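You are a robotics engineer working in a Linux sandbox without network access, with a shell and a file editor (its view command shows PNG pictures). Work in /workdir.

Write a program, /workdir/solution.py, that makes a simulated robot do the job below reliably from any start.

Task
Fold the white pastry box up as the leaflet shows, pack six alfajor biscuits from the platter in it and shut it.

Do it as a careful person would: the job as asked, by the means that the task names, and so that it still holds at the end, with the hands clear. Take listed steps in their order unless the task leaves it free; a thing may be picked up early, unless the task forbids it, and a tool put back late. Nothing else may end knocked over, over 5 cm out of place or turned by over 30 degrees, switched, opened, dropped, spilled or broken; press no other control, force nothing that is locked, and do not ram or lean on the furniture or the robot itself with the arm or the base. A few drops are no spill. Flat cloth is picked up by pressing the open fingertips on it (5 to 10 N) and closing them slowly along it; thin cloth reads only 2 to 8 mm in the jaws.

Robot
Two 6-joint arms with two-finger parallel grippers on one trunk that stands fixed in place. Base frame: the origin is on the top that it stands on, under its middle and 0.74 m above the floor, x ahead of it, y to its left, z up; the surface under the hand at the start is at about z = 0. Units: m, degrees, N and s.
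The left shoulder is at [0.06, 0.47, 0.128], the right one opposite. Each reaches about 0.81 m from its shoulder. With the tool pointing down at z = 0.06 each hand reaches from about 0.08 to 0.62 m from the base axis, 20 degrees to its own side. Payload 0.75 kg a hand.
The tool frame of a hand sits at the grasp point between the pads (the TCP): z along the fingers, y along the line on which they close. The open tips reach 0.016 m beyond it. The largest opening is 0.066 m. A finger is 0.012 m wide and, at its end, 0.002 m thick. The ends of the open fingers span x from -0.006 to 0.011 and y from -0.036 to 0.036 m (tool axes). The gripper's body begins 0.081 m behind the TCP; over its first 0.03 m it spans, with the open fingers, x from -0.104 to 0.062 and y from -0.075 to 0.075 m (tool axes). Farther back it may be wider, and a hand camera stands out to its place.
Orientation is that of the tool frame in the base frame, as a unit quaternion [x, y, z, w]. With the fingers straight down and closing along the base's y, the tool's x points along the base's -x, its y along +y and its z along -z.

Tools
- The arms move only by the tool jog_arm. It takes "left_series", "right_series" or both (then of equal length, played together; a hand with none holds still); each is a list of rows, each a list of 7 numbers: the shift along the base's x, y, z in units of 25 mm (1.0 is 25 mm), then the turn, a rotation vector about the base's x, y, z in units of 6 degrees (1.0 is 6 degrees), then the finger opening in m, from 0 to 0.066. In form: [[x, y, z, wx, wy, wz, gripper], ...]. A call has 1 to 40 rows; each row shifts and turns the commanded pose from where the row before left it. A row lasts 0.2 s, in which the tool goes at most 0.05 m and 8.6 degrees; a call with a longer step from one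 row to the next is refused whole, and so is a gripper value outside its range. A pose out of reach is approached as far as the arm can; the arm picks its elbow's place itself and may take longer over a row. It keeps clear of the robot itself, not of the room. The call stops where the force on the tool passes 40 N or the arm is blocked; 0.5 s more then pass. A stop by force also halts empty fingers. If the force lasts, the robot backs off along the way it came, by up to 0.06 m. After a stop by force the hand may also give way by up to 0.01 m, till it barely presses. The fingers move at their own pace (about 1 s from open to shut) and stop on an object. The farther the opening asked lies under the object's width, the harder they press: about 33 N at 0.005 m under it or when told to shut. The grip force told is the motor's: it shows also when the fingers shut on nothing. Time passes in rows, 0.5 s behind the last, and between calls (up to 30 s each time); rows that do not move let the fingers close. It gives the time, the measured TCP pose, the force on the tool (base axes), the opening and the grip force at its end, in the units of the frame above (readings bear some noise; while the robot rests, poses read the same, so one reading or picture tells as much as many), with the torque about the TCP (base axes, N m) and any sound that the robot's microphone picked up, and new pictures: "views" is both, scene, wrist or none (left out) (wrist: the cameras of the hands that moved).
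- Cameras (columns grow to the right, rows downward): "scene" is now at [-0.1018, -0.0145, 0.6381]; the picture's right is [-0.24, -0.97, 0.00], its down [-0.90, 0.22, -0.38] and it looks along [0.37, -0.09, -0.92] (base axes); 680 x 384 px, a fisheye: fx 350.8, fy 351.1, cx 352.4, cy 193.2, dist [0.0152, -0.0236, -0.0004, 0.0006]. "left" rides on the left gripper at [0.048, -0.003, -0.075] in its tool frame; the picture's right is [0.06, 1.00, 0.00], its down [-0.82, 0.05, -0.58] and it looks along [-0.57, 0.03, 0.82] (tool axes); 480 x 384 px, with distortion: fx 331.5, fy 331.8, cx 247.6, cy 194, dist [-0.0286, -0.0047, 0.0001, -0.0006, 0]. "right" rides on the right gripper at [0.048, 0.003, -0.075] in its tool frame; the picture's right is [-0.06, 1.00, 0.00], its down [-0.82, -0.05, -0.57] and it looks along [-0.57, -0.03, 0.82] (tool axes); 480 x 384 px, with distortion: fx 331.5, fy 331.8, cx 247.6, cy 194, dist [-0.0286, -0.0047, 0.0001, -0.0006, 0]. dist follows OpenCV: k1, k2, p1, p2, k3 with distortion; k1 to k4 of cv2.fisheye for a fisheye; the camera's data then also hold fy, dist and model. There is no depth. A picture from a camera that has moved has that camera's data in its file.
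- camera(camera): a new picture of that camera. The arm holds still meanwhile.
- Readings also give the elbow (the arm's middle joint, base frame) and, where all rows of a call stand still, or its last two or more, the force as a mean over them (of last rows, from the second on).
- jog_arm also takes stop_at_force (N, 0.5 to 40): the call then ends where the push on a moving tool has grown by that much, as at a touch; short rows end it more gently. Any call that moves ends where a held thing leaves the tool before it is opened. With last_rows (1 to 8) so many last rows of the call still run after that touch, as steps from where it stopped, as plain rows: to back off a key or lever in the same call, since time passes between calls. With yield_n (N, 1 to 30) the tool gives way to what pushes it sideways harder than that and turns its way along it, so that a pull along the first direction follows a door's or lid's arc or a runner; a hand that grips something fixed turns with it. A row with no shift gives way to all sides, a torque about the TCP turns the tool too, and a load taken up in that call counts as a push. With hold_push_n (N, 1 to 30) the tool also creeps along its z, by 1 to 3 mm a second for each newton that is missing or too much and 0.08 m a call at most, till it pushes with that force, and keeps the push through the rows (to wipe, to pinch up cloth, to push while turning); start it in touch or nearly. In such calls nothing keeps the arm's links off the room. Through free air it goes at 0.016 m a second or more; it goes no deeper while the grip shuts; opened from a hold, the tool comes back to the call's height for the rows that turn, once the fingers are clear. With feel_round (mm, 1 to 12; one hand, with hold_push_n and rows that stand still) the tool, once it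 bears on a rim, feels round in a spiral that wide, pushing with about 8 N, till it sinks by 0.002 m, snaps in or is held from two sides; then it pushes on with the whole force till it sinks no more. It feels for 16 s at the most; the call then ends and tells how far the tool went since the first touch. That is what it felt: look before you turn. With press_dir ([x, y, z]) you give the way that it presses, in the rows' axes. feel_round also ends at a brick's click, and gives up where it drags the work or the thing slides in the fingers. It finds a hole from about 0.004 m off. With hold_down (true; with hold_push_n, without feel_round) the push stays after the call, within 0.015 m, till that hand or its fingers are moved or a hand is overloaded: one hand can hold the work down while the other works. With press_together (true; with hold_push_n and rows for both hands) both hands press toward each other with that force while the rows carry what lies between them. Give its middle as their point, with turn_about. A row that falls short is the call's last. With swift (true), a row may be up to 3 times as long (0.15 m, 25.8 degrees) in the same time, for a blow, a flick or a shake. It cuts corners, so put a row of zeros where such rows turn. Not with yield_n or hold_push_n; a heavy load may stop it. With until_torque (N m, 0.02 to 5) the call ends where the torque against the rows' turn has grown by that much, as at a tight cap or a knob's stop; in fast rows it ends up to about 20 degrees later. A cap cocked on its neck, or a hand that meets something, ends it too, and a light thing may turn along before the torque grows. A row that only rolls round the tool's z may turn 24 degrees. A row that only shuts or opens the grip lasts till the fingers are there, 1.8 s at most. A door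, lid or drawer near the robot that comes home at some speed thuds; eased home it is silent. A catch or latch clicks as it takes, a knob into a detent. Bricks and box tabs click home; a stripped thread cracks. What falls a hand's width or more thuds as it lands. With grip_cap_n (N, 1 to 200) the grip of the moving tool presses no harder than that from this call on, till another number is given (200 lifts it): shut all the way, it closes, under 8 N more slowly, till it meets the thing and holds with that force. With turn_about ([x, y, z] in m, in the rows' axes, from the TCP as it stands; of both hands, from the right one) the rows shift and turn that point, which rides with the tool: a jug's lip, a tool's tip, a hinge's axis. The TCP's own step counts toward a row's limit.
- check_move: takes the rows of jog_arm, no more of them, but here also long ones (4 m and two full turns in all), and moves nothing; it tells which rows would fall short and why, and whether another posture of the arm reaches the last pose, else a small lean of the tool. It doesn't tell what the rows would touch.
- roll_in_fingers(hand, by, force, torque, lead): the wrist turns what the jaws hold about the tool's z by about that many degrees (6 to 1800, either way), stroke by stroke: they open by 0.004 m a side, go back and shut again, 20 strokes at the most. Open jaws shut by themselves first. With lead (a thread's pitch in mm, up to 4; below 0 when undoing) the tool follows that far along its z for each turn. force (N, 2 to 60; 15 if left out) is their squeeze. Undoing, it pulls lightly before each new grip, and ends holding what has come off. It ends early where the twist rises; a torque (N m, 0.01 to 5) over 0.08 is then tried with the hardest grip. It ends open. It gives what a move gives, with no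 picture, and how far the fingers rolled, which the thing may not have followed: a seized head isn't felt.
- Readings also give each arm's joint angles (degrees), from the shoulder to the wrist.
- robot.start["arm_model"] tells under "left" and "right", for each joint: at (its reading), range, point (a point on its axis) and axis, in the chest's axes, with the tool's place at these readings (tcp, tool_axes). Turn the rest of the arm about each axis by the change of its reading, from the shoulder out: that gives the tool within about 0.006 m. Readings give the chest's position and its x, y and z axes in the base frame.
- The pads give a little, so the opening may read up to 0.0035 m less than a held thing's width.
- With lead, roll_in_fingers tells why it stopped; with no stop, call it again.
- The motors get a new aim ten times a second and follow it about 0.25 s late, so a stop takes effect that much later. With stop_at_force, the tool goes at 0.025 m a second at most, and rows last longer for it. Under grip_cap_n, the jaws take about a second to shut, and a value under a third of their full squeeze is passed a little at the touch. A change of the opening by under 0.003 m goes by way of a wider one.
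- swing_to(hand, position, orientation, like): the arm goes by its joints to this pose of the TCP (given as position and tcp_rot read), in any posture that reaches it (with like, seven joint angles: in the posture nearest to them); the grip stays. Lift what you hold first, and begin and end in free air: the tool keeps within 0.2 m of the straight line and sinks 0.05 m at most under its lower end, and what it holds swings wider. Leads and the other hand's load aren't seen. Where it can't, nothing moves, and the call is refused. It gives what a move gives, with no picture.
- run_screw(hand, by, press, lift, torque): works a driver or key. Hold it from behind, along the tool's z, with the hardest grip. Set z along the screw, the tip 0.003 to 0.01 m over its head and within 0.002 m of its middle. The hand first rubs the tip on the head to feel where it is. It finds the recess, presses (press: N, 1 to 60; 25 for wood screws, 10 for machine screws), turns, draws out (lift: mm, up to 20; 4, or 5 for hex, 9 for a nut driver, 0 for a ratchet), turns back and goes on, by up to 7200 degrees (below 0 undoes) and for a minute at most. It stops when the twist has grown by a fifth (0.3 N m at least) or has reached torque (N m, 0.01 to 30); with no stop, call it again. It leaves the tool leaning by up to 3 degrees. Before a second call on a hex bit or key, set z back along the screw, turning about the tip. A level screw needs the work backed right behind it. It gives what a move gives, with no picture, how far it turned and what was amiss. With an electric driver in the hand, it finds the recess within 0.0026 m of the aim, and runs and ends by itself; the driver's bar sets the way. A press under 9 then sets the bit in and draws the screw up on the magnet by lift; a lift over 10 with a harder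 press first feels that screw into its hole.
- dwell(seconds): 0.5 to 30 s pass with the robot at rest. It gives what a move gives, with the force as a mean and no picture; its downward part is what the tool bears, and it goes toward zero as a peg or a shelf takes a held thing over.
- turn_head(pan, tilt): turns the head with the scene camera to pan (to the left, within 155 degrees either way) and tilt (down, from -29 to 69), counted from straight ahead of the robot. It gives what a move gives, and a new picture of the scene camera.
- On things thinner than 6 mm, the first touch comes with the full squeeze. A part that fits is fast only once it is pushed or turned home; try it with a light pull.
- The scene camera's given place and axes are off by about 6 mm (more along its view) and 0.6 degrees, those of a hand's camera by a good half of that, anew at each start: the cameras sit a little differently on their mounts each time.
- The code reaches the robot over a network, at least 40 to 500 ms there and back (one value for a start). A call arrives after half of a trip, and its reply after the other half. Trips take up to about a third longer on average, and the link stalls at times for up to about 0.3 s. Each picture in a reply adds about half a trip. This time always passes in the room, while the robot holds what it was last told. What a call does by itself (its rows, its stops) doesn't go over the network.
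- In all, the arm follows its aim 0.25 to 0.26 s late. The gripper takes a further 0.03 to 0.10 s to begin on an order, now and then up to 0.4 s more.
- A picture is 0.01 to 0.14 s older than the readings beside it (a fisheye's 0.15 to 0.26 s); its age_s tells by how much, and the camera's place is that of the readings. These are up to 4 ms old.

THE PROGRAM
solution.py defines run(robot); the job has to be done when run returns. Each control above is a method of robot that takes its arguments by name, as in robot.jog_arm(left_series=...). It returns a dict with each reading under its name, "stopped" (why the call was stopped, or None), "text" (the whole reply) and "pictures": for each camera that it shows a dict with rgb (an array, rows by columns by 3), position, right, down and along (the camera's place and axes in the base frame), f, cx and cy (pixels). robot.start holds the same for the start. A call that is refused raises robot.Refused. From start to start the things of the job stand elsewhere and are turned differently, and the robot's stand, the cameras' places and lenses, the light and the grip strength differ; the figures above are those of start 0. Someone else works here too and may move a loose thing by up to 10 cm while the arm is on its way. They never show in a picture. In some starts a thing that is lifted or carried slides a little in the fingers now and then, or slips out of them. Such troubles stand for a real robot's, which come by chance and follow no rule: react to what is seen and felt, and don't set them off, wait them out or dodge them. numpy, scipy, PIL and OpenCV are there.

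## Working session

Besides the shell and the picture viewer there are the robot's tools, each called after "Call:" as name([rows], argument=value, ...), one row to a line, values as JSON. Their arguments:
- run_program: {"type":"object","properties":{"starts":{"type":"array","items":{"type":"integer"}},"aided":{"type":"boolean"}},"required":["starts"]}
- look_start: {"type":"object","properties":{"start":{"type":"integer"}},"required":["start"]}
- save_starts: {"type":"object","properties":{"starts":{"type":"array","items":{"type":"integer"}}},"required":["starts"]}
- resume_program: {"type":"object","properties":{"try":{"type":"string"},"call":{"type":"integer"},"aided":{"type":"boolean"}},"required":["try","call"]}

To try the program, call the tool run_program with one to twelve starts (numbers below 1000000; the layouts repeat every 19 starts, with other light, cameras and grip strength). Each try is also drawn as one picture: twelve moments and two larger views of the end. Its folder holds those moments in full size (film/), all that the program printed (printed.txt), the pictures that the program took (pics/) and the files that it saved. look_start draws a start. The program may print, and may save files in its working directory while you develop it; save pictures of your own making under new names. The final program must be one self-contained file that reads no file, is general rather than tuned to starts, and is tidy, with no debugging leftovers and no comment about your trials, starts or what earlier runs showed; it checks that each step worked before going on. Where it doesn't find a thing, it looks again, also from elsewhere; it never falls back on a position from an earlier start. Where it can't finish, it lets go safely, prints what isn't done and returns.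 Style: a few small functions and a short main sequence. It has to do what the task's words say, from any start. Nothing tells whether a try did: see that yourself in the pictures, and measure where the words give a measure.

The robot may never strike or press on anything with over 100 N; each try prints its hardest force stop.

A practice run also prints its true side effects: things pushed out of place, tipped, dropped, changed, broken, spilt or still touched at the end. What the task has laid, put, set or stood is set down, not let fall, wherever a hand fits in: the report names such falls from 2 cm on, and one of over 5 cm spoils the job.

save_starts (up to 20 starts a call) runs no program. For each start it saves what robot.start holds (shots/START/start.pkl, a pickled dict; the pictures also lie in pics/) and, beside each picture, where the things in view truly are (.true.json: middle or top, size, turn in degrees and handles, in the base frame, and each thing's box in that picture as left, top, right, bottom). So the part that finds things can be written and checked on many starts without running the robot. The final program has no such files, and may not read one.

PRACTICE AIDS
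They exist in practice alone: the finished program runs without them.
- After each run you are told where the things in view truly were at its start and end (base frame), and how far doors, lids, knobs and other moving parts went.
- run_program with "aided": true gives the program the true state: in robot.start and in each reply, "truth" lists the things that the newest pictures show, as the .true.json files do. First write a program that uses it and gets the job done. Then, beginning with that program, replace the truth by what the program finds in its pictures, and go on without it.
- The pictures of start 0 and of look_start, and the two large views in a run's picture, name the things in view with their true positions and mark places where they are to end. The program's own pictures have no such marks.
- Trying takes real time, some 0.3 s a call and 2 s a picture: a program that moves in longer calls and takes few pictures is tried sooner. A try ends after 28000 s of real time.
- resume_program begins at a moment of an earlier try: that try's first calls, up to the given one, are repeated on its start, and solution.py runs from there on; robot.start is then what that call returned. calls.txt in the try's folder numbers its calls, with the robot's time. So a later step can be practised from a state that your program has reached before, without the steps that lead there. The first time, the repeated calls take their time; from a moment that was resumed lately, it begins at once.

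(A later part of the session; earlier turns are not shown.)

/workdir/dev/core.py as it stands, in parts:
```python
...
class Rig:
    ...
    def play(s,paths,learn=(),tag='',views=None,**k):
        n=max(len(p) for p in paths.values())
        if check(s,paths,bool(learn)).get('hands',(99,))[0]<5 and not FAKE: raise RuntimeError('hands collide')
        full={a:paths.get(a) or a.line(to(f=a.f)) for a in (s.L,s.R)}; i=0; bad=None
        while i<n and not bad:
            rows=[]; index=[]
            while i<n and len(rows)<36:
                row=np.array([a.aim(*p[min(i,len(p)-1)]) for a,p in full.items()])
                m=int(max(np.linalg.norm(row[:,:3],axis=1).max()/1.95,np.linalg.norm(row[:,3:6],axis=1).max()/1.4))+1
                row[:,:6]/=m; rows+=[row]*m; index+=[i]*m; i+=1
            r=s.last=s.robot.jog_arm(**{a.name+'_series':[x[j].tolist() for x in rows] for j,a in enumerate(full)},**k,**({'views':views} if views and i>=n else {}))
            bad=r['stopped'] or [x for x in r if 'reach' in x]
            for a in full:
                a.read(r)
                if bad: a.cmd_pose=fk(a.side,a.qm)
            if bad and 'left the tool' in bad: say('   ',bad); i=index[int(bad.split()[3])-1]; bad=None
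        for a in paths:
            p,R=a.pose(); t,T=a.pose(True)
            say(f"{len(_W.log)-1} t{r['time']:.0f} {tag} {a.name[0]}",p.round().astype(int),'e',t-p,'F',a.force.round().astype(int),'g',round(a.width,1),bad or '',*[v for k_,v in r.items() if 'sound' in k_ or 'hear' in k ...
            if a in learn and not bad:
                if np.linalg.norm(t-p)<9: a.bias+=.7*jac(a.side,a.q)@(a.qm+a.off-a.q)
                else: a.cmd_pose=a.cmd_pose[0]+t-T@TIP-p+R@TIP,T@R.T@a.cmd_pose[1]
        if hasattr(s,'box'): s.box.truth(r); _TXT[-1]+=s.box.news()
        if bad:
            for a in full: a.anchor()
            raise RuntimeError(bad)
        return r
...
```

```bash
cd /workdir; cat dev/box.py dev/ops.py dev/e11.py dev/e9.py dev/mk.sh dev/show.sh dev/logwrap.py
```

```text
sn=lambda a:np.sin(np.radians(a)); cs=lambda a:np.cos(np.radians(a))
UP=np.array([0,0,1.])
# name: parent, hinge point, outward direction
PANELS={'front wall':(None,(0,-66.5),(0,-1)),'wall top':('front wall',(0,-116.5),(0,-1)),'inner wall':('wall top',(0,-123.4),(0,-1)),
 'back wall':(None,(0,66.8),(0,1)),'lid':('back wall',(0,116.8),(0,1)),'lid flap':('lid',(0,239.3),(0,1))}
for _n,_s in (('left',-1),('right',1)):
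    PANELS[_n+' side']=(None,(89*_s,0),(_s,0)); PANELS[_n+' front ear']=(_n+' side',(115*_s,-63.2),(0,-1)); PANELS[_n+' back ear']=(_n+' side',(115*_s,63.2),(0,1))
    PANELS[_n+' lid wing']=('lid',(85*_s,185),(_s,0))
class Box:
    def __init__(s): s.c=np.zeros(3); s.yaw=0.; s.ang=dict.fromkeys(PANELS,0.)
    @property
    def B(s): return rz(np.radians(s.yaw))
    def W(s,*p): return s.c+s.B@np.array(p,float).ravel()
    def tf(s,n):
        if n is None: return s.B,s.c
        par,h,o=PANELS[n]; R,t=s.tf(par); h=np.array([*h,1.5]); Q=turn(np.cross([*o,0],UP)*np.radians(s.ang[n]))
        return R@Q,t+R@(h-Q@h)
    def truth(s,r):
        T={x['name'][17:]:x for x in r.get('truth',[]) if x['name'].startswith('white pastry box')}
        for n,x in T.items():
            if 'now' in x: s.ang[n]=x['now']
        A=[];Bq=[]; b=Box(); b.ang=s.ang
        if '' in T: A.append([0,0]); Bq.append(T['']['centre'][:2]); s.tilt=T['']['tilt']
        for n,x in T.items():
            if n in PANELS and 'wing' not in n and 'ear' not in n:
                R,t=b.tf(n); A.append((R@[*PANELS[n][1],1.5]+t)[:2]); Bq.append(x['pivot'][:2])
        if len(A)<2: return
        A=np.array(A)@[1,1j]; Bq=np.array(Bq)@[1000,1000j]; a=np.angle(((Bq-Bq.mean())*(A-A.mean()).conj()).sum())
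        c=Bq.mean()-A.mean()*np.exp(1j*a); s.c=np.array([c.real,c.imag,0]); s.yaw=np.degrees(a)%360
    def __str__(s):
        ab=lambda n:''.join(w[0] for w in n.split()).upper()
        return f"   B {s.c[0]:.0f} {s.c[1]:.0f} {s.yaw:.1f} "+(f"tilt{s.tilt} " if getattr(s,"tilt",0) else "")+' '.join(f'{ab(n)}={a}' for n,a in s.ang.items() if abs(a)>.6)
    def news(s):
        now={'c':f'B {s.c[0]:.0f} {s.c[1]:.0f} {s.yaw:.0f}','t':f'tilt{getattr(s,"tilt",0)}',**{n:''.join(w[0] for w in n.split()).upper()+f'={a:.0f}' for n,a in s.ang.items()}}
        old=getattr(s,'_old',now); s._old=now
        return ' | '+' '.join(v for k,v in now.items() if v.replace('-0','0')!=old[k].replace('-0','0'))
FLIP=np.diag([-1,-1,1])
class Job(Rig):
    def ori(s,d,tilt,y,lump):
        "tool leaning by tilt, pointing along d (box axes), closing along y, camera lump toward lump"
        T=frame(unit([*d,0])*sn(tilt)-UP*cs(tilt),[*y,0])
        return s.box.B@(T if T[:,0]@[*lump,0]<0 else T@FLIP)
    def way(s,a): return 1 if a is s.F else -1
    def other(s,a): return s.F if a is s.K else s.K
    def swing(s,a,p0,p1,T,g):
        T0=a.pose()[1]; p0,p1=np.array(p0,float),np.array(p1,float); q0,q1=[ik(a.side,p-R@TIP,R,None) for p,R in ((p0,T0),(p1,T))]
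        n=int(max(np.linalg.norm(p1-p0)/32,np.degrees(np.linalg.norm(rotvec(T@T0.T)))/7,np.degrees(abs(q1-q0).max())/7.5))+1
        return [to(p0+(p1-p0)*t,fk(a.side,q0+(q1-q0)*t)[1],g) for t in np.arange(1,n+1)/n]
    def over(s,a,p,T,g,z=72):
        "by way of height z to p"
        q=a.pose()[0]
        s.go(a,*([to(n=2)] if a.f.any() else []),to(q+[0,0,6],n=2),to([q[0],q[1],max(z,q[2])]),*s.swing(a,[q[0],q[1],max(z,q[2])],[p[0],p[1],max(z,p[2])],T,g),to(p,n=4),free=True,v=35,w=8)
    def hold(s,a,x,y,force=20,lean=25,g=40,z=3,aside=0):
        W=s.box.W; H=s.ori((-.4*aside,s.way(a)),lean,(0,1),(aside,0)) if aside else s.ori((0,s.way(a)),lean,(1,0),(0,s.way(a)))
        p=W(x,y,z); s.over(a,p+7*UP,H,g,z=68); s.go(a,to(p,n=2),to(f=(0,0,-force)),tag='hold')
    def up(s,a,z=72):
        p=a.pose()[0]; s.go(a,*([to(n=2)] if a.f.any() else []),to([p[0],p[1],max(z,p[2])]),free=True)
    def away(s,a):
        s.over(a,[280,240 if a is s.F else -370,150],s.ori((0,s.way(a)),0,(1,0),(0,s.way(a))),40,z=max(72,a.pose()[0][2]))
    def drag(s,a,c,yaw,at=(0,0),g=60,force=14):
        X=s.box; s.hold(a,*at,force=force,lean=10,g=g); T=a.pose()[1]; Q=rz(np.radians(yaw))
        s.go(a,to(np.array([*c,0])+Q@[*at,3],Q@X.B.T@T,f=(0,0,-force)),v=12,w=4,tag='drag')
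        X.c=np.array([*c,0.]); X.yaw=yaw; X.truth(s.last); s.up(a)
    def hinge(s,n,along=0):
        "point on the hinge of panel n, its outward and upward directions when unfolded"
        par,h,o=PANELS[n]; R,t=s.box.tf(par); o=np.array([*o,0.])
        return R@(np.array([*h,1.5])+along*abs(np.cross(o,UP)))+t,R@o,R[:,2]
    def peel(s,a,n,L,P,M,top,lump,along=0,tilt=12,brace=.5,g=66):
        h,o,u=s.hinge(n,along); d=-(s.box.B.T@o)[:2]; T=s.ori(d,tilt,d,lump); mid=T[:,1]*np.sign(-T[:,1]@o)*g/2; b=s.other(a); f0=b.f
        at=lambda r,z:h+o*r+u*(z-1.5)+mid
        s.over(a,at(L+7,7),T,g)
        s.go(a,to(at(L+5,0),f=-3*u,n=2),to(at(L,0),f=-3*u,n=2))
        s.play({a:a.line(to(f=-o*P-u*8,n=4)),b:b.line(to(f=f0+o*P*brace,n=4))},tag=f'push {P}')
        s.go(a,*[to(at(L*cs(b),L*sn(b)),f=-o*(P*cs(b)+M*sn(b))+u*(M*cs(b)-P*sn(b))) for b in np.linspace(0,top,5)[1:]],tag='peel'); s.box.ang[n]=s.box.ang[n] if not FAKE else 6
        s.play({a:a.line(to(n=4),to(at(L+10,L*sn(top)))),b:b.line(to(f=f0,n=4))},tag='rel')
    def arc(s,n,T,along=0,pad=(5.75,2)):
        h,o,u=s.hinge(n,along)
        def at(b,r,F=0,gap=0,T=T):
            nrm=u*cs(b)-o*sn(b)
            return to(h+r*(o*cs(b)+u*sn(b))-nrm*(1.5+gap+abs(nrm@T[:,:2])@pad),T,0,f=F*nrm)
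        return at
    def fold(s,a,n,L,T,top,F=6,along=0):
        h,o,u=s.hinge(n,along); at=s.arc(n,T,along); r=L-9
        s.over(a,h+o*(L+10)+5*u,T,0)
        s.go(a,to(h+o*(L+6)-u,f=-2*u,n=2),to(h+o*(L-4)-u,f=-2*u-3*o,n=2),tag='under')
        s.go(a,*[at(b,L-min(9,2+b/3),F) for b in range(15,91,15)],tag='90')
        s.go(a,*[at(b,r,np.interp(b,[130,150,175],[F,12,16]))[:4]+(4 if b>130 and 'side' in n else 1,) for b in np.arange(top,90,-6)[::-1]],tag=f'{top}')
        s.go(a,*[at(b,r-3,gap=3) for b in np.linspace(top,top*.45,8)[1:]],tag='back')
        s.box.ang[n]=.547*min(172,top)-4.4
        if 'side' in n: s.box.ang.update({n[:-4]+e+' ear':-35 for e in ('front','back')})
        s.box.truth(s.last)
    def ear(s,a,n,top=168):
        side=np.sign(PANELS[n][1][0]); w=s.way(a); X=s.box; sd=n.split()[0]+' side'
        def T(b):
            d=[-side*np.interp(b,[-40,20,45,110],[0,17,17,0]),np.interp(b,[-40,45],[20,25]) if w>0 else -np.interp(b,[-40,45,90,140],[3,15,15,3])]
            return s.ori(d,np.hypot(*d),(0,1),(side if w<0 else -1,0))
        at=lambda b,**k:s.arc(n,None,along=side*np.interp(b,[-40,20,90],[3,-12,-9]))(b,np.interp(b,[-40,30],[40,49]),**{'T':T(b),**k})
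        s.over(a,at(-80)[0],T(-80),0)
        s.go(a,*[at(b,F=2) for b in np.linspace(-60,60,9)],tag=n)
        s.go(a,*[at(b,F=2) for b in np.linspace(60,top,9)[1:]],tag=n)
        s.go(a,*[at(b,gap=3,T=T(180)) for b in np.linspace(top,80,6)[1:]],tag='back')
        X.ang[n]=.547*top-4.4; X.truth(s.last)
    def nudge(s):
        A={s.K:s.arc('left side',s.ori((1,0),15,(0,1),(-1,0))),s.F:s.arc('right side',s.ori((-1,1.5),20,(0,1),(-1,0)))}
        for a,at in A.items(): p,T=at(62,42,gap=11)[:2]; s.over(a,p,T,0)
        s.play({a:a.line(*[at(b,38,2) for b in (70,78,86,93,93)]) for a,at in A.items()},tag='nudge')
        s.play({a:a.line(*[at(b,38,gap=2) for b in (88,80,70)]) for a,at in A.items()},tag='back')
    def curl(s,a,P,top):
        h,o,u=s.hinge('front wall',-15); dr=lambda b:o*cs(b)+u*sn(b); V=lambda y,z:h+o*y+u*(z-1.5)
        def pad(p,tilt=12,g=66,f=(0,0,0),n=1): return to(p+dr(180-tilt)*g/2,s.ori((0,1),tilt,(0,1),(1,0)),g,f,n)
        def at(f,w,P,M): return pad(V(0,0)+50*dr(f)+6.9*dr(f+w)+46.1*dr(f+2*w),f=-P*dr(f+2*w)+M*dr(f+2*w+90))
        s.over(a,*pad(V(110,7))[:3])
        s.go(a,pad(V(108,0),f=-3*u,n=2),pad(V(103,0),f=-3*u,n=2),at(0,0,P,-8)[:4]+(4,),tag=f'push {P}')
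        s.go(a,*[at(min(8,t),t,P*min(1,20/t),4) for t in (4,8,13,18,23,28,top)],tag='curl')
        s.go(a,pad(V(100,55),n=3),pad(V(114,30),20),pad(V(110,6),25,n=3),tag='rel')
        s.go(a,pad(V(90,7),25,n=3),*[pad(h+r*dr(b),25,g,3*dr(b+90)) for b,r,g in ((8,82,66),(14,78,66),(22,76,66),(32,76,60),(44,76,52),(56,76,44),(68,76,36),(80,76,36))],tag='lift')
        s.go(a,*[pad(h+r*dr(b),25,36) for b,r in ((65,78),(50,84),(42,100),(42,125))],tag='rel')
        s.box.ang.update({'front wall':30,'wall top':15,'inner wall':15}); s.box.truth(s.last)
    def roll(s):
        a=s.F; h,o,u=s.hinge('front wall',15); V=lambda v:-o*v[0]+u*v[1]; dr=lambda b:np.array([-cs(b),sn(b)])
        def at(b,T,g,tilt,F,r=34,wall=None):
            n=dr(b+T+90); y=dr(180-tilt); I=50*dr(b)+6.9*dr(b+T/2)+r*dr(b+T)-n*(1.5+2*max(0,n@y))
            if g is None: g=(I[0]+1.5)/cs(tilt)
            f=F*n if T<=90 else np.array([2,F*n[1]-2])
            return to(h+V(I-y*g/2),s.ori((0,1),tilt,(0,1),(1,0)),g,f=V(f))
        s.go(a,at(45,0,0,25,0,r=70)[:4]+(4,),at(18,0,0,25,0,r=58),free=True)
        s.go(a,*[at(b,0,0,25,3,r=r) for b,r in ((22,35),(30,22),(42,22),(54,22),(66,24),(78,28),(90,30))],tag='wall')
        s.go(a,at(90,0,52,25,3,r=30)[:4]+(5,),tag='open')
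        s.go(a,*[at(90,T,56,25,7,r=36) for T in range(10,91,10)],tag='T90')
        for T,tilt,F in ((105,22,10),(120,18,14),(135,14,17),(150,10,20),(165,6,24),(180,3,0)): s.go(a,at(90,T,None,tilt,F,r=39)[:4]+(2,),tag=f'T{T}')
        s.go(a,to(g=3,f=-o*2-u*2,n=3),tag='pinch',views='both')
        s.go(a,to(g=30,n=4),tag='open'); s.up(a)
    def home(s):
        a=s.F; W=s.box.W
        s.over(a,W(0,-61,66),s.ori((0,1),12,(1,0),(0,1)),0)
        s.go(a,to(W(0,-61,54),n=3),to(f=-12*UP,n=3),tag='press'); s.go(a,to(f=-24*UP,n=3),tag='press'); s.up(a)
    def carry(s,c,yaw):
        a=s.F; X=s.box; T=s.ori((0,1),4,(0,1),(1,0)); p=np.array([0,-63,24.]); Q=rz(np.radians(yaw))
        s.over(a,X.W(p),T,40); s.go(a,to(g=3,n=5),tag='grip')
        s.go(a,to(np.array([*c,0])+Q@p,Q@X.B.T@T),v=15,w=4,tag='carry'); s.go(a,to(g=40,n=4)); X.c=np.array([*c,0.]); X.yaw=yaw; s.up(a)
    def look(s):
        s.box.truth(s.robot.camera(camera='scene')); say(s.box)
def setup(robot):
    G=Job(robot); L,R=G.L,G.R; X=G.box=Box(); G.F,G.K=L,R
    R.off=np.radians([-0.67,-0.25,0.56,0.89,0.02,2.36]); L.off=np.radians([0.24,-0.19,-0.36,-1.17,0.41,-1.66])
    for a in (L,R): a.q=a.qm+a.off
    X.truth(robot.start); X.truth(robot.turn_head(pan=-20,tilt=66))
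    return G,X,X.W,L,R
def sides(G,top):
    F,K,X=G.F,G.K,G.box
    for s,n in ((-1,'left side'),(1,'right side')):
        G.hold(F,-44*s,-15,g=30)
        for P in (18,20,22):
            G.peel(K,n,50.4,P,4,26,(0,-1),along=5)
            if X.ang[n]>4 or FAKE: break
        else: raise RuntimeError('no lift')
        G.fold(K,n,50.4,G.ori((-s,0),20,(1,0),(0,-1)),top,along=35)
        G.away(K)
    G.away(F); G.look()
def ears(G):
    for a,w in ((G.K,'back'),(G.F,'front')):
        b=G.other(a)
        for s,n in ((-1,'left'),(1,'right')):
            G.hold(b,-50*s,-40 if b is G.F else 22,force=16,g=0,aside=-s,lean=33 if b is G.F else 17)
            G.ear(a,f'{n} {w} ear'); G.away(a)
        G.away(b); G.look()
def front(G):
    F,K,X=G.F,G.K,G.box
    G.hold(K,-42,8,lean=25,g=0,aside=-1)
    G.curl(F,14,34); G.roll(); G.away(F); G.away(K); G.look()
def wings(G):
    F,K,X=G.F,G.K,G.box
    for s,n in ((-1,'left lid wing'),(1,'right lid wing')):
        G.hold(F,-32*s,150,g=24,lean=30,force=22)
        for P in (18,20,22):
            G.peel(K,n,41.7,P,5,28,(0,-1),along=5)
            if X.ang[n]>4 or FAKE: break
        else: raise RuntimeError('no lift')
        G.fold(K,n,41.7,G.ori((-s,0),20,(1,0),(0,-1)),176,along=20); G.away(K)
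    n='lid flap'; G.hold(F,0,165,g=24,lean=32,force=26)
    for P in (18,20,22):
        G.peel(K,n,42,P,5,30,(-1,0),tilt=22,g=30)
        if X.ang[n]>4 or FAKE: break
    G.fold(K,n,42,G.ori((0,-1),24,(0,1),(-1,0)),102); G.away(K); G.away(F); G.look()
def run(robot):
    G,X,W,F,K=setup(robot)
    X.ang.update(dict.fromkeys(['left side','right side','left front ear','left back ear','right front ear','right back ear','front wall','wall top','inner wall'],90))
    if FAKE: X.c=np.array([248,-137,0.]); X.yaw=176
    X.truth(robot.start)
    G.away(F); G.away(K); G.home(); G.carry((238,-35),180); G.away(F); G.look()
    wings(G)
def run(robot):
    G,X,W,F,K=setup(robot)
    G.away(F); G.away(K)
    for i in range(2): G.drag(K,(238,-140),180,g=40)
    G.away(K); G.look()
    sides(G,161); ears(G); front(G)
cd /workdir; cat dev/core.py dev/box.py dev/chk.py "$@" dev/logwrap.py > solution.py; python3 -m py_compile solution.py
d=$(ls -dt /workdir/runs/* | head -1); echo $d; cut -c1-${1:-230} $d/log.txt

class _Log:
    def __init__(s,robot):
        s._r=robot; s.start=robot.start; s.Refused=robot.Refused; s.log=[('start',{},robot.start)]
    def __getattr__(s,name):
        f=getattr(s._r,name)
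        def g(**k):
            r=f(**k); s.log.append((name,k,r)); return r
        return g
_run=run
def run(robot):
    import pickle, traceback
    w=_Log(robot)
    globals()['_W']=w
    try: _run(w)
    except Exception: traceback.print_exc(file=__import__('sys').stdout)
    finally:
        def slim(r):
            r=dict(r)
            if 'pictures' in r: r['pictures']={c:{**p,'rgb':cv2.imencode('.png',np.ascontiguousarray(p['rgb']))[1]} for c,p in r['pictures'].items()}
            return r
        pickle.dump([(n,k,slim(r)) for n,k,r in w.log],open('log.pkl','wb'))
        if '_TXT' in globals(): open('log.txt','w').write('\n'.join(_TXT)+'\n')
```

```bash
cd /workdir; cat dev/chk.py dev/fake.py dev/geo.py; sed -i 's/G.hold(F,-32\*s,150,g=24,lean=30,force=22)/G.hold(F,-14*s,165,g=24,lean=35,force=22)/' dev/ops.py; bash dev/mk.sh dev/ops.py dev/e11.py; python3 dev/fake.py | tail -50
```

```text
# development only: clearance checks of planned paths
from scipy.spatial import cKDTree
def _bx(x,y,z,st=12):
    g=[np.linspace(a,b,max(2,int(abs(b-a)/st)+2)) for a,b in (x,y,z)]; P=np.stack(np.meshgrid(*g,indexing='ij'),-1).reshape(-1,3)
    return P[(np.isin(P[:,0],x))|(np.isin(P[:,1],y))|(np.isin(P[:,2],z))]
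_BODY=np.vstack([_bx((-28,35),(-75,75),(-81,-111)),_bx((-30,30),(-36,36),(-111,-225)),_bx((-104,-28),(-22,22),(-81,-135)),_bx((38,62),(-10,10),(-66,-88))])
def _fing(g):
    o=[]
    for z in np.linspace(16,-80,25):
        f=lambda *v:np.interp(-z,[-16,40,80],v)
        o+=[(x,s*(g/2+y),z) for s in(-1,1) for x in (f(-1.5,-12,-23),f(10,21,33)) for y in (f(0,4.5,9),f(2,18,30))]
    return np.array(o)
def _cloud(a,q,g):
    p,R,P,A=chain(a.side,q); t=np.linspace(0,1,16)[:,None]; d=unit(P[3]-P[2]); u=unit(np.cross(d,[0,0,1])); v=np.cross(d,u)
    arm=np.vstack([P[2]+(P[3]-P[2])*t+30*w for w in (u,-u,v,-v)])
    return np.vstack([_BODY@R.T+p,arm]),_fing(g)@R.T+p
_RECT={None:(-89,89,-66,66),'front wall':(-90,90,-116,-66),'inner wall':(-86,86,-172,-123),'back wall':(-89,89,67,117),'lid':(-85,85,117,239),'lid flap':(-80,80,239,281)}
for _n,_s in (('left',-1),('right',1)):
    _o=lambda a,b:tuple(sorted((a*_s,b*_s)))
    _RECT.update({_n+' side':(*_o(89,139),-63,63),_n+' front ear':(*_o(92,137),-121,-63),_n+' back ear':(*_o(92,137),63,122),_n+' lid wing':(*_o(85,127),140,225)})
_LIM=np.radians([[-175,175],[-104,70],[-88,88],[-175,175],[-105,126],[-175,175]])
def check(G,paths,free=False):
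    n=max(map(len,paths.values())); worst={}
    def note(k,v,lim,i):
        if v<lim and v<worst.get(k,(1e9,))[0]: worst[k]=(v,i)
    last={a:a.q for a in (G.L,G.R)}
    for i in range(n):
        C=[]
        for a in (G.L,G.R):
            if a in paths: p,R,g,_=paths[a][min(i,len(paths[a])-1)]; q=ik(a.side,p-R@TIP,R,None)
            else: q,g=a.q,a.g
            b,f=_cloud(a,q,g); C.append(np.vstack([b,f])); k=a.name[0]
            if a not in paths: continue
            note(k+' jump',-np.degrees(abs(q-last[a]).max()),-20,i); last[a]=q
            note(k+' reach',606-np.linalg.norm(chain(a.side,q)[2][3]-[60,470*a.side,128]),25,i); note(k+' q5',np.degrees(q[4]),18,i)
            m=np.degrees(np.minimum(q-_LIM[:,0],_LIM[:,1]-q)); note(k+f' lim{m.argmin()+1}',m.min(),4,i)
            note(k+' table',b[:,2].min(),20,i)
            note(k+' pole',(np.hypot(b[:,0]+.16*b[:,2],b[:,1])-28).min(),15,i)
            if hasattr(G,'box'):
                for nm,(x0,x1,y0,y1) in _RECT.items():
                    R,t=G.box.tf(nm); l=(b-t)@R; d=np.linalg.norm(l-np.clip(l,[x0,y0,0],[x1,y1,3]),axis=1).min(); note(f'{k} {nm}',d,10,i)
                    if free and i>2 and R[2,2]<.99:
                        l=(f-t)@R; note(f'{k} finger {nm}',np.linalg.norm(l-np.clip(l,[x0,y0,0],[x1,y1,3]),axis=1).min(),4,i)
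        note('hands',cKDTree(C[0]).query(C[1])[0].min(),20,i)
    if worst: say('   !!',', '.join(f'{k} {v:.0f}@{i}/{n}' for k,(v,i) in worst.items()))
    return worst
"offline stand-in for the robot: follows commands; used to check clearances of a plan"
import sys,os,pickle,importlib.util,numpy as np
os.environ['FAKE']='1'
spec=importlib.util.spec_from_file_location('sol','/workdir/solution.py'); S=importlib.util.module_from_spec(spec); spec.loader.exec_module(S)
class Fake:
    Refused=RuntimeError
    def __init__(s,start):
        s.start=start; s.r={k:v for k,v in start.items() if k!='pictures'}; s.first=True
        s.cmd={n:(np.array(start[n+'_position'])*1000,S.Rot.from_quat(start[n+'_tcp_rot']).as_matrix()) for n in ('left','right')}
    def jog_arm(s,**k):
        r=s.r=dict(s.r); r['truth']=[]; r['stopped']=None
        for n,sd in (('left',1),('right',-1)):
            if n+'_series' in k:
                p,R=s.cmd[n]
                for w in k[n+'_series']: p=p+25*np.array(w[:3]); R=S.turn(np.radians(w[3:6])*6)@R
                s.cmd[n]=p,R; q=S.ik(sd,p,R,None); p,R=S.fk(sd,q+S.sag(sd,q)[0]); N=len(k[n+'_series'])
                r[n+'_position']=p/1000; r[n+'_tcp_rot']=S.Rot.from_matrix(R).as_quat(); r[n+'_grip_width']=w[6]
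        r['time']+=.2*N+.7; return r
    def turn_head(s,**k): return {**s.r,'truth':s.truth}
    def __getattr__(s,n): return lambda **k:{**s.r,'truth':[]}
import geo
st=int(sys.argv[1]) if len(sys.argv)>1 else 12
f=Fake(pickle.load(open(f'/workdir/shots/{st}/start.pkl','rb'))); f.truth=list(geo.truth(st).values())
os.chdir('/tmp'); S.run(f)
L=S._TXT
for i,l in enumerate(L):
    if '!!' in l: print(l,'  <<',L[i+1][:40] if i+1<len(L) else '')
print(L[-1][:200],'time',f.r['time'])
import numpy as np, cv2, pickle, json
def project(cam,P):
    P=np.asarray(P,float); d=P-np.asarray(cam['position'])
    x,y,z=d@np.asarray(cam['right']),d@np.asarray(cam['down']),d@np.asarray(cam['along'])
    k=cam['dist']
    if cam['model']=='fisheye':
        r=np.hypot(x,y)+1e-12; t=np.arctan2(r,z); s=t*(1+k[0]*t**2+k[1]*t**4+k[2]*t**6+k[3]*t**8)/r
        a,b=x*s,y*s
    else:
        x=x/z;y=y/z; r2=x*x+y*y; s=1+k[0]*r2+k[1]*r2**2+k[4]*r2**3
        a=x*s+2*k[2]*x*y+k[3]*(r2+2*x*x); b=y*s+k[2]*(r2+2*y*y)+2*k[3]*x*y
    return np.stack([cam['f']*a+cam['cx'],cam['fy']*b+cam['cy']],-1)
def truth(s):
    T={}
    for c in ('scene','left','right'):
        for x in json.load(open(f'shots/{s}/pics/000_{c}.true.json'))['things']: T[x['name']]=x
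    return T
def load(run,start=None):
    import glob
    d=glob.glob(f'/workdir/runs/{run:03d}_start{"*" if start is None else start}')[0]
    L=pickle.load(open(d+'/log.pkl','rb'))
    for n,k,r in L:
        for c,p in r.get('pictures',{}).items(): p['rgb']=cv2.imdecode(p['rgb'],1)
    return L
def sheet(ims,cols,path='view/a.png',scale=1,rgb=True):
    ims=[cv2.resize(i,None,fx=scale,fy=scale,interpolation=cv2.INTER_AREA if scale<1 else cv2.INTER_CUBIC) for i in ims]
    h=max(i.shape[0] for i in ims); w=max(i.shape[1] for i in ims)
    ims=[cv2.copyMakeBorder(i,0,h-i.shape[0],0,w-i.shape[1],cv2.BORDER_CONSTANT) for i in ims]
    while len(ims)%cols: ims.append(ims[0]*0)
    o=np.vstack([np.hstack(ims[i:i+cols]) for i in range(0,len(ims),cols)])
    cv2.imwrite(path,o[...,::-1] if rgb else o)
   !! l reach 22@15/20   << 8 t23  l [252 -74  24] e [ -2.2   5.1 -2
   !! l reach 20@17/22, l right back ear 7@21/22   << 15 t40  l [ 224 -200   10] e [ -1.9   0.
   !! l right back ear 6@0/5   << 16 t41 hold l [ 224 -200    3] e [ -5.2 
   !! l right back ear 6@0/4   << 19 t48 push 18 r [ 332 -225    7] e [-20
   !! l right back ear 6@0/5   << 21 t51 rel r [ 342 -225   26] e [ 3.9 -0
   !! hands 4@14/15   << 25 t61 176 r [ 291 -240    6] e [-3.1 -3
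   !! hands 7@0/8   << 26 t63 back r [ 335 -240   29] e [3.8 0.
   !! l right back ear 6@0/12, l reach 12@7/12, l left back ear 7@11/12   << 28 t70  l [ 252 -200   10] e [ 3.5  0.3 
   !! l reach 21@0/5, l left back ear 6@1/5   << 29 t72 hold l [ 252 -200    3] e [ -5.1 
   !! hands 20@6/16   << 30 t75  r [ 137 -225   14] e [ 1.2 -1.2 
   !! l reach 22@0/4, l left back ear 6@0/4   << 32 t78 push 18 r [ 144 -225    7] e [11.
   !! l reach 22@0/5, l left back ear 6@0/5   << 34 t82 rel r [ 134 -225   26] e [0.2 1.1
   !! hands 4@14/15   << 38 t92 176 r [ 185 -240    6] e [-1.4 -5
   !! hands 7@0/8   << 39 t94 back r [ 141 -240   29] e [-0.5 -
   !! hands 15@9/19   << 40 t99  r [ 280 -370  150] e [1.9 3.9 3.
   !! l reach 6@7/12, l left back ear 6@0/12   << 41 t102  l [ 238 -200   10] e [-2.4 -0.9
   !! l reach 16@0/6   << 42 t104 hold l [ 238 -200    3] e [ -6.9
   !! l reach 16@0/4   << 45 t112 push 18 r [ 238 -302    6] e [0.
   !! l reach 16@0/5   << 47 t115 rel r [ 238 -312   27] e [0.5 0.
   !! hands 14@5/6   << 50 t121 90 r [ 238 -278   34] e [4.5 4.9
   !! hands 7@1/2   << 51 t122 102 r [ 238 -270   34] e [4.1 4.
   !! hands 13@0/7   << 52 t124 back r [ 238 -300   19] e [ 0.2 
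   !! l reach 5@7/27   << 54 t135  l [280 240 150] e [ 1.2  0.1 20
   B 238 -35 180.0 FW=90 WT=90 IW=90 LF=51.394000000000005 LS=90 LFE=90 LBE=90 LLW=89.684 RS=90 RFE=90 RBE=90 RLW=89.684 time 135.40000000000006
```

View /workdir/start0/pics/000_scene.png

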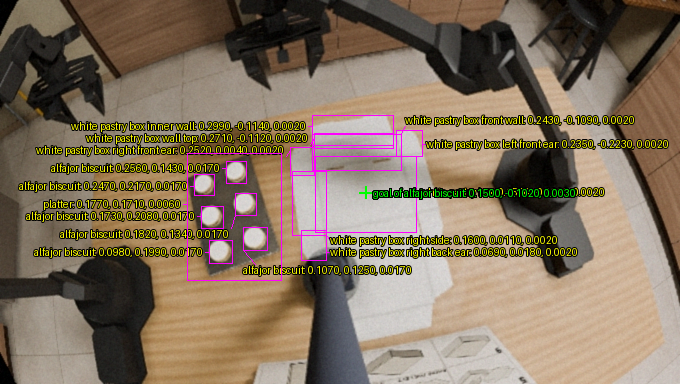

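```bash
cd /workdir; sed -i "s/get('hands',(99,))\[0\]<5/get('hands',(99,))[0]<1.5/" dev/core.py; sed -i 's/G.hold(F,-14\*s,165,g=24,lean=35,force=22)/G.hold(F,-20*s,165,g=24,lean=35,force=22)/' dev/ops.py; bash dev/mk.sh dev/ops.py dev/e11.py; python3 dev/fake.py | tail -30
```

```text
   !! l reach 22@15/20   << 8 t23  l [252 -74  24] e [ -2.2   5.1 -2
   !! l reach 22@17/22, l right back ear 3@21/22   << 15 t40  l [ 218 -200   10] e [ -1.9   0.
   !! l right back ear 0@1/5   << 16 t41 hold l [ 218 -200    3] e [ -5.1 
   !! l right back ear 0@0/4   << 19 t48 push 18 r [ 332 -225    7] e [-20
   !! l right back ear 0@0/5   << 21 t51 rel r [ 342 -225   26] e [ 3.9 -0
   !! hands 10@14/15   << 25 t61 176 r [ 291 -240    6] e [-3.1 -3
   !! hands 13@0/8   << 26 t63 back r [ 335 -240   29] e [3.8 0.
   !! l right back ear 0@3/13, l reach 10@8/13, l left back ear 3@12/13   << 28 t70  l [ 258 -200   10] e [ 3.5  0.3 
   !! l reach 19@0/5, l left back ear 0@0/5   << 29 t72 hold l [ 258 -200    3] e [ -5.2 
   !! l reach 20@0/4, l left back ear 0@0/4   << 32 t79 push 18 r [ 144 -225    7] e [11.
   !! l reach 20@0/5, l left back ear 0@0/5   << 34 t82 rel r [ 134 -225   26] e [0.2 1.1
   !! hands 10@14/15   << 38 t92 176 r [ 185 -240    6] e [-1.4 -5
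   !! hands 13@0/8   << 39 t94 back r [ 141 -240   29] e [-0.5 -
   !! hands 16@9/19   << 40 t99  r [ 280 -370  150] e [1.9 3.9 3.
   !! l reach 6@7/12, l left back ear 0@0/12   << 41 t102  l [ 238 -200   10] e [-2.4 -0.9
   !! l reach 16@0/6   << 42 t104 hold l [ 238 -200    3] e [ -6.9
   !! l reach 16@0/4   << 45 t112 push 18 r [ 238 -302    6] e [0.
   !! l reach 16@0/5   << 47 t115 rel r [ 238 -312   27] e [0.5 0.
   !! hands 14@5/6   << 50 t121 90 r [ 238 -278   34] e [4.5 4.9
   !! hands 7@1/2   << 51 t122 102 r [ 238 -270   34] e [4.1 4.
   !! hands 13@0/7   << 52 t124 back r [ 238 -300   19] e [ 0.2 
   !! l reach 5@7/27   << 54 t136  l [280 240 150] e [ 1.2  0.1 20
   B 238 -35 180.0 FW=90 WT=90 IW=90 LF=51.394000000000005 LS=90 LFE=90 LBE=90 LLW=89.684 RS=90 RFE=90 RBE=90 RLW=89.684 time 135.60000000000005
```

Call:
resume_program(try="031_start12", call=111, aided=true)

```text
start 12: the program ran to its end; ended at 510 s after 65 calls; force stops 0; side effects: none; picture: runs/032_start12/film.png
truly, at the start (base frame, m): white pastry box middle [0.25, -0.077, 0.002], turned 174.0 degrees; alfajor biscuit middle [0.224, 0.169, 0.017], turned 106.0 degrees; white pastry box inside top [0.25, -0.078, 0.003], turned 174.0 degrees; alfajor biscuit middle [0.141, 0.234, 0.017], turned -104.0 degrees; alfajor biscuit middle [0.149, 0.161, 0.017], turned -154.0 degrees; alfajor biscuit middle [0.298, 0.177, 0.017], turned 6.0 degrees; alfajor biscuit middle [0.291, 0.25, 0.017], turned 56.0 degrees; alfajor biscuit middle [0.216, 0.242, 0.017], turned 156.0 degrees; white pastry box left lid wing middle [0.334, -0.268, 0.002], turned to 0.0 degrees (shut 90.0, open 0.0); white pastry box lid flap middle [0.223, -0.336, 0.002], turned to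 0.0 degrees (shut 90.0, open 0.0); white pastry box lid middle [0.232, -0.254, 0.002], turned to -0.0 degrees (shut 90.0, open 0.0); platter middle [0.22, 0.206, 0.006], turned 96.0 degrees; white pastry box left back ear middle [0.354, -0.179, 0.002], turned to 0.0 degrees (shut 90.0, open 0.0); white pastry box back wall middle [0.241, -0.168, 0.002], turned to -0.0 degrees (shut 90.0, open 0.0); white pastry box right lid wing middle [0.129, -0.246, 0.002], turned to 0.0 degrees (shut 90.0, open 0.0); white pastry box left side middle [0.364, -0.089, 0.002], turned to -0.0 degrees (shut 90.0, open 0.0)
truly, at the end (base frame, m): white pastry box middle [0.242, -0.032, 0.002], turned -180.0 degrees; alfajor biscuit middle [0.224, 0.169, 0.017], turned 106.0 degrees; white pastry box inside top [0.242, -0.034, 0.003], turned -180.0 degrees; alfajor biscuit middle [0.141, 0.234, 0.017], turned -104.0 degrees; alfajor biscuit middle [0.149, 0.161, 0.017], turned -154.0 degrees; alfajor biscuit middle [0.298, 0.177, 0.017], turned 6.0 degrees; alfajor biscuit middle [0.291, 0.25, 0.017], turned 56.0 degrees; alfajor biscuit middle [0.216, 0.242, 0.017], turned 156.0 degrees; platter middle [0.22, 0.206, 0.006], turned 96.0 degrees; white pastry box lid flap middle [0.242, -0.292, 0.002], turned to 1.0 degrees (shut 90.0, open 0.0); white pastry box left lid wing middle [0.326, -0.213, 0.02], turned to 92.0 degrees (shut 90.0, open 0.0); white pastry box lid middle [0.242, -0.21, 0.002], turned to 0.1 degrees (shut 90.0, open 0.0); white pastry box wall top middle [0.242, 0.032, 0.052], turned to 79.8 degrees (shut 90.0, open 0.0); white pastry box right lid wing middle [0.158, -0.213, 0.02], turned to 91.6 degrees (shut 90.0, open 0.0); white pastry box front wall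 middle [0.242, 0.035, 0.027], turned to 89.5 degrees (shut 90.0, open 0.0); white pastry box left front ear middle [0.302, 0.032, 0.027], turned to 89.6 degrees (shut 90.0, open 0.0)
truly, parts that move: white pastry box left lid wing turns from 90 (shut) to 0 (open) degrees: 0 at the start, 0 to 172 on the way, 92 at the end; white pastry box lid flap turns from 90 (shut) to 0 (open) degrees: 0 at the start, 0 to 1 on the way, 1 at the end; white pastry box lid turns from 90 (shut) to 0 (open) degrees: -0 at the start, -0.1 to 0.2 on the way, 0.1 at the end; white pastry box left back ear turns from 90 (shut) to 0 (open) degrees: 0 at the start, 0 to 90 on the way, 89.7 at the end; white pastry box back wall turns from 90 (shut) to 0 (open) degrees: -0 at the start, -0.2 to 0.1 on the way, -0.1 at the end; white pastry box right lid wing turns from 90 (shut) to 0 (open) degrees: 0 at the start, 0 to 172 on the way, 91.6 at the end; white pastry box left side turns from 90 (shut) to 0 (open) degrees: -0 at the start, -0 to 89.8 on the way, 88.7 at the end; white pastry box right back ear turns from 90 (shut) to 0 (open) degrees: 89.2 at the start, 88.9 to 89.2 on the way, 88.9 at the end
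```

```bash
cd /workdir; bash dev/show.sh 190 | grep -v '|  *$' | grep -v '!!'; grep -i -c click runs/032_start12/*.txt
```

```text
/workdir/runs/032_start12
4 t353  l [252 -76  66] e [-1.1  2.9 -3.2] F [-1  6  0] g 0.0  | WT=72 IW=107 RS=89
5 t355 press l [252 -76  54] e [-0.4  0.   0.6] F [  5 -14  19] g 0.0  | WT=80 IW=99 LS=89
6 t357 press l [252 -76  54] e [-0.3  0.4  0.5] F [  6 -16  31] g 0.0  click, click | B 248 -136 176
7 t358  l [252 -76  72] e [-0.5  0.8 -1.1] F [-1  2 -5] g 0.0  | B 248 -137 176
9 t366 grip l [252 -74  24] e [-1.3  0.1 -2.8] F [ 2 -3  6] g 9.0  | B 248 -135 176 tilt1 WT=81 IW=100
10 t368 carry l [238  28  24] e [-0.3 -1.2 -0.4] F [  5 -13  -2] g 8.7  | B 239 -35 180 tilt2
11 t370  l [238  28  24] e [-0.8 -0.2  0.6] F [  4 -13  -1] g 39.7  | B 239 -34 180 tilt0 WT=80 IW=99
   B 239 -34 180.0 FW=89.5 WT=79.8 IW=99.2 LS=88.7 LFE=89.6 LBE=89.9 RS=88.7 RFE=89.6 RBE=89.0
16 t384 hold l [ 219 -199    3] e [-0.3 -0.8  2.9] F [ 0  1 22] g 23.6  | B 239 -35 180
18 t390  r [ 333 -225    7] e [ 1.8 -0.6 -0.2] F [10  6 -1] g 66.0  | B 239 -34 180
19 t391 push 18 r [ 333 -225    7] e [-1.4 -0.7  0.2] F [18  3 15] g 66.0 
20 t393 peel r [ 329 -225   26] e [-1.9 -1.6  0.1] F [19  5  0] g 66.0  | LLW=28
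21 t395 rel r [ 343 -225   26] e [-0.5 -0.6 -0.5] F [-7 -5 -1] g 66.0 
21 t395 rel l [ 219 -199    3] e [-0.5 -0.8  2.9] F [ 0  4 23] g 22.9  | LLW=8
23 t400 under r [ 361 -240    0] e [ 3.1 -0.6  0.1] F [16  6 -2] g 0.0  | LLW=9
24 t402 90 r [ 327 -240   34] e [-0.6 -0.2  2.3] F [11  5  0] g 0.0  | LLW=87
25 t406 176 r [ 291 -240    6] e [-2.  -0.5  1.2] F [ 1  0 27] g 0.0  | LLW=172
26 t409 back r [ 335 -240   29] e [0.7 0.  0.1] F [-8 -5  0] g 0.0  | LLW=92
29 t418 hold l [ 258 -200    3] e [ 2.3 -0.1  3.3] F [ 2 -4 20] g 23.6  | B 239 -35 180
30 t422  r [ 137 -225   14] e [ 0.5 -1.   0.9] F [0 1 5] g 66.0  | B 239 -34 180
32 t426 push 18 r [ 144 -225    7] e [ 0.1 -0.4  1. ] F [-14  -8  15] g 66.0 
33 t428 peel r [ 149 -225   26] e [-0.3 -1.2 -0.2] F [-14  -1  -6] g 66.0  | RLW=26
34 t430 rel r [ 134 -225   26] e [-0.8 -0.1 -0.1] F [ 2  8 -3] g 66.0 
34 t430 rel l [ 258 -200    3] e [1.6 1.1 3.3] F [-5 16 22] g 23.6  | RLW=6
37 t437 90 r [ 150 -238   34] e [-0.3  1.7  2.8] F [-4 -2 -1] g 0.0  | B 242 -33 180 RLW=82
38 t441 176 r [ 185 -238    6] e [-1.4 -2.   1.1] F [-10  -4  34] g 0.0  | RLW=172
39 t444 back r [ 141 -238   29] e [-0.5 -0.3 -0.3] F [1 0 3] g 0.0  | RLW=92
41 t452  l [ 242 -198   10] e [-0.6  0.5 -1.6] F [ 3 -5  3] g 23.9  | B 242 -34 180
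45 t463 push 18 r [ 241 -302    6] e [-0.2  0.9  0.3] F [ -6 -18  12] g 31.6 
45 t463 push 18 l [ 242 -198    3] e [-0.4 -0.2  2.6] F [-4 22 15] g 23.6  | B 242 -33 180
47 t467 rel r [ 241 -312   27] e [-0.3  1.1  0. ] F [ 7  3 -4] g 30.1 
50 t473 push 20 r [ 241 -301    6] e [0.2 0.2 0.2] F [ -8 -18  10] g 31.9 
52 t477 rel r [ 241 -311   27] e [ 0.1  0.6 -0.7] F [ 7  5 -4] g 30.1 
55 t483 push 22 r [ 241 -301    6] e [0.6 0.1 0.3] F [ -6 -19  10] g 32.2 
57 t487 rel r [ 241 -311   27] e [ 0.6  0.8 -0.1] F [ 7  4 -4] g 30.1 
59 t491 under r [ 241 -310    0] e [ 1.9 -5.6 -1.1] F [ -6 -23  10] g 0.0  | B 242 -32 180
60 t493 90 r [ 241 -275   34] e [1.  2.1 0.1] F [-6 -5  0] g 0.0  | B 241 -31 180 LF=1
64 t509  l [280 240 150] e [ 0.6 -2.1  2.4] F [ 6 -7  1] g 39.7  | B 242 -32 180
   B 242 -32 180.0 FW=89.5 WT=79.8 IW=99.2 LF=1.0 LS=88.7 LFE=89.6 LBE=89.7 LLW=92.0 RS=88.7 RFE=89.6 RBE=88.9 RLW=91.6
runs/032_start12/calls.txt:0
runs/032_start12/log.txt:1
runs/032_start12/printed.txt:0
```

View /workdir/runs/032_start12/film.png

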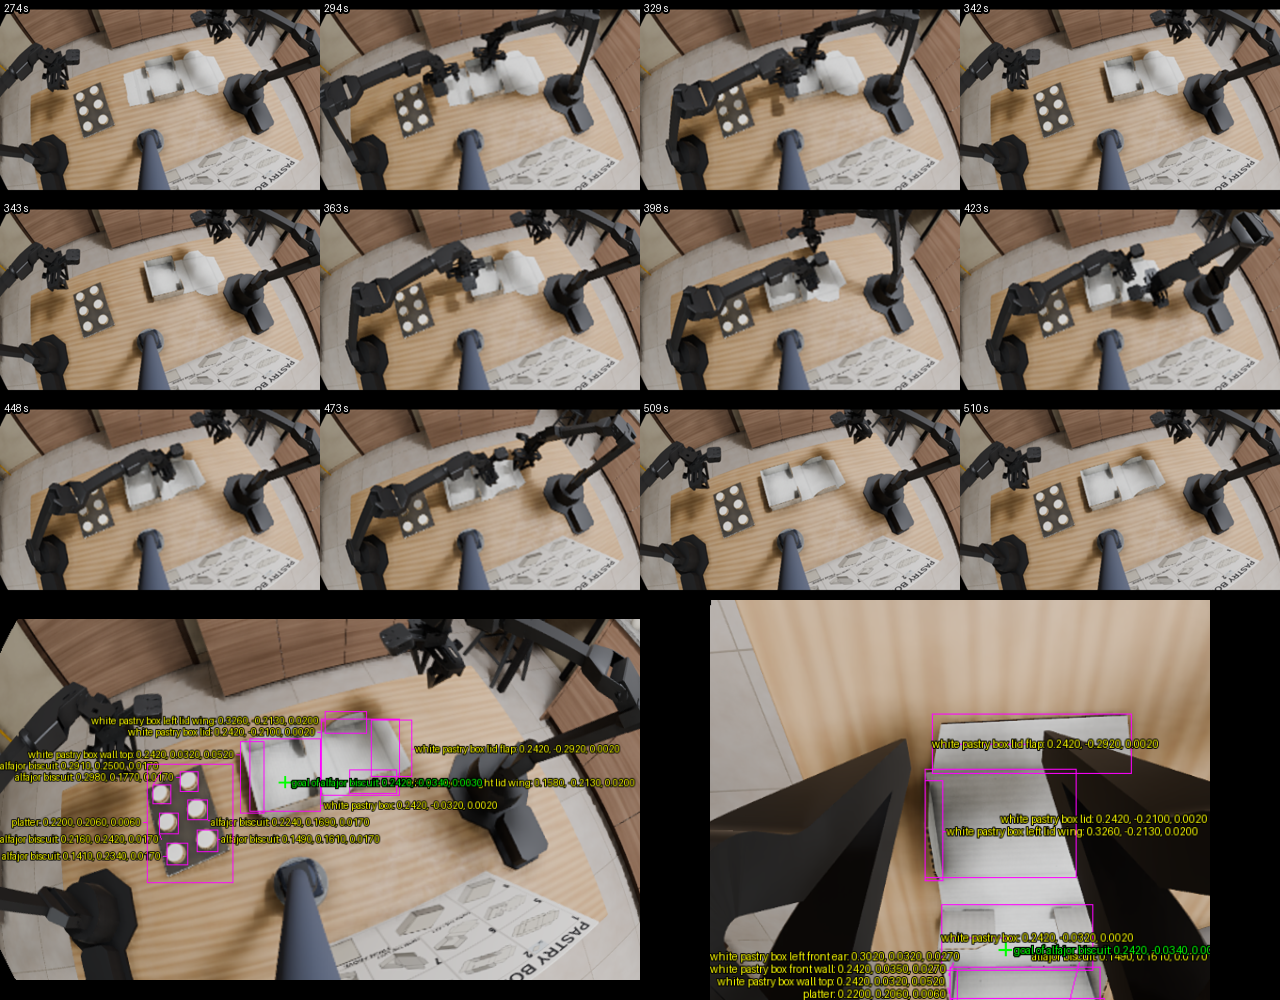

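```bash
cd /workdir; bash dev/show.sh 190 | grep -v '!!' | sed -n '/^41 /,$p'; ls runs/032_start12 runs/032_start12/film; tail -70 runs/032_start12/calls.txt | cut -c1-100 | head -50
```

```text
41 t452  l [ 242 -198   10] e [-0.6  0.5 -1.6] F [ 3 -5  3] g 23.9  | B 242 -34 180
42 t454 hold l [ 242 -198    3] e [-0.3 -0.6  2.9] F [  5 -14  27] g 23.6  | 
43 t459  r [ 241 -309   13] e [-1.6 -1.  -0. ] F [1 0 5] g 30.1  | 
44 t461  r [ 241 -302    6] e [-0.1 -3.1 -0.1] F [ -8 -16  17] g 31.0  | 
45 t463 push 18 r [ 241 -302    6] e [-0.2  0.9  0.3] F [ -6 -18  12] g 31.6 
45 t463 push 18 l [ 242 -198    3] e [-0.4 -0.2  2.6] F [-4 22 15] g 23.6  | B 242 -33 180
46 t465 peel r [ 241 -296   27] e [-0.6  6.1  2.2] F [ 0  0 -7] g 30.1  | 
47 t467 rel r [ 241 -312   27] e [-0.3  1.1  0. ] F [ 7  3 -4] g 30.1 
47 t467 rel l [ 242 -198    3] e [-0.3  0.2  2.7] F [-2  5 26] g 23.6  | 
48 t469  r [ 241 -308   13] e [-0.4  0.3  0.1] F [ 1 -1  5] g 30.1  | 
49 t471  r [ 241 -301    6] e [ 0.  -2.8 -0.1] F [ -7 -16  18] g 31.0  | 
50 t473 push 20 r [ 241 -301    6] e [0.2 0.2 0.2] F [ -8 -18  10] g 31.9 
50 t473 push 20 l [ 242 -198    3] e [-0.5 -0.   2.6] F [ 3  0 19] g 23.6  | 
51 t475 peel r [ 241 -295   27] e [-0.   6.7  1.8] F [ 1 -1 -8] g 30.1  | 
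52 t477 rel r [ 241 -311   27] e [ 0.1  0.6 -0.7] F [ 7  5 -4] g 30.1 
52 t477 rel l [ 242 -198    3] e [-0.3  0.1  2.6] F [ 2 -7 30] g 23.6  | 
53 t479  r [ 241 -308   13] e [-0.7  0.1 -0.5] F [1 1 5] g 30.1  | 
54 t481  r [ 241 -301    6] e [ 0.4 -3.4 -0.1] F [-10 -14  18] g 30.7  | 
55 t483 push 22 r [ 241 -301    6] e [0.6 0.1 0.3] F [ -6 -19  10] g 32.2 
55 t483 push 22 l [ 242 -198    3] e [-0.6 -0.   2.6] F [ 4 -1 17] g 23.6  | 
56 t485 peel r [ 241 -295   27] e [0.5 6.8 1.1] F [ 0 -1 -7] g 30.1  | 
57 t487 rel r [ 241 -311   27] e [ 0.6  0.8 -0.1] F [ 7  4 -4] g 30.1 
57 t487 rel l [ 242 -198    3] e [-0.5  0.1  2.7] F [-2  5 25] g 23.6  | 
58 t490  r [ 241 -324    6] e [ 0.9 -1.1 -0.5] F [2 0 5] g 0.0  | 
59 t491 under r [ 241 -310    0] e [ 1.9 -5.6 -1.1] F [ -6 -23  10] g 0.0  | B 242 -32 180
60 t493 90 r [ 241 -275   34] e [1.  2.1 0.1] F [-6 -5  0] g 0.0  | B 241 -31 180 LF=1
61 t495 102 r [ 241 -268   34] e [ 1.1  2.1 -0. ] F [-4 -6  1] g 0.0  | 
62 t497 back r [ 241 -297   19] e [-0.  -0.1 -0.3] F [1 2 5] g 0.0  | 
63 t502  r [ 280 -370  150] e [ 1.8  0.4 -0.6] F [-5 -3 -4] g 40.0  | 
64 t509  l [280 240 150] e [ 0.6 -2.1  2.4] F [ 6 -7  1] g 39.7  | B 242 -32 180
   B 242 -32 180.0 FW=89.5 WT=79.8 IW=99.2 LF=1.0 LS=88.7 LFE=89.6 LBE=89.7 LLW=92.0 RS=88.7 RFE=89.6 RBE=88.9 RLW=91.6
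runs/032_start12:
calls.txt
film
film.png
log.pkl
log.txt
pics
printed.txt
solution.py

runs/032_start12/film:
00_274s.png
01_294s.png
02_329s.png
03_342s.png
04_343s.png
05_363s.png
06_398s.png
07_423s.png
08_448s.png
09_473s.png
10_509s.png
11_510s.png
107 328.5 s jog_arm
108 330.0 s jog_arm
109 335.0 s jog_arm
110 341.2 s jog_arm
111 341.6 s camera
112 343.2 s turn_head
113 345.9 s jog_arm
114 348.4 s jog_arm
115 353.0 s jog_arm
116 355.1 s jog_arm
117 356.6 s jog_arm
118 358.3 s jog_arm
119 363.3 s jog_arm
120 365.5 s jog_arm
121 367.8 s jog_arm
122 370.1 s jog_arm
123 371.4 s jog_arm
124 376.4 s jog_arm
125 376.8 s camera
126 382.4 s jog_arm
127 384.4 s jog_arm
128 387.9 s jog_arm
129 389.6 s jog_arm
130 391.4 s jog_arm
131 393.3 s jog_arm
132 395.2 s jog_arm
133 398.3 s jog_arm
134 400.0 s jog_arm
135 402.2 s jog_arm
136 406.2 s jog_arm
137 408.7 s jog_arm
138 412.5 s jog_arm
139 416.2 s jog_arm
140 418.3 s jog_arm
141 422.5 s jog_arm
142 424.3 s jog_arm
143 426.0 s jog_arm
144 428.0 s jog_arm
145 430.1 s jog_arm
146 433.3 s jog_arm
147 435.0 s jog_arm
148 437.1 s jog_arm
149 441.1 s jog_arm
150 443.6 s jog_arm
151 448.4 s jog_arm
152 451.8 s jog_arm
153 453.9 s jog_arm
154 459.1 s jog_arm
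155 460.9 s jog_arm
156 462.6 s jog_arm
```

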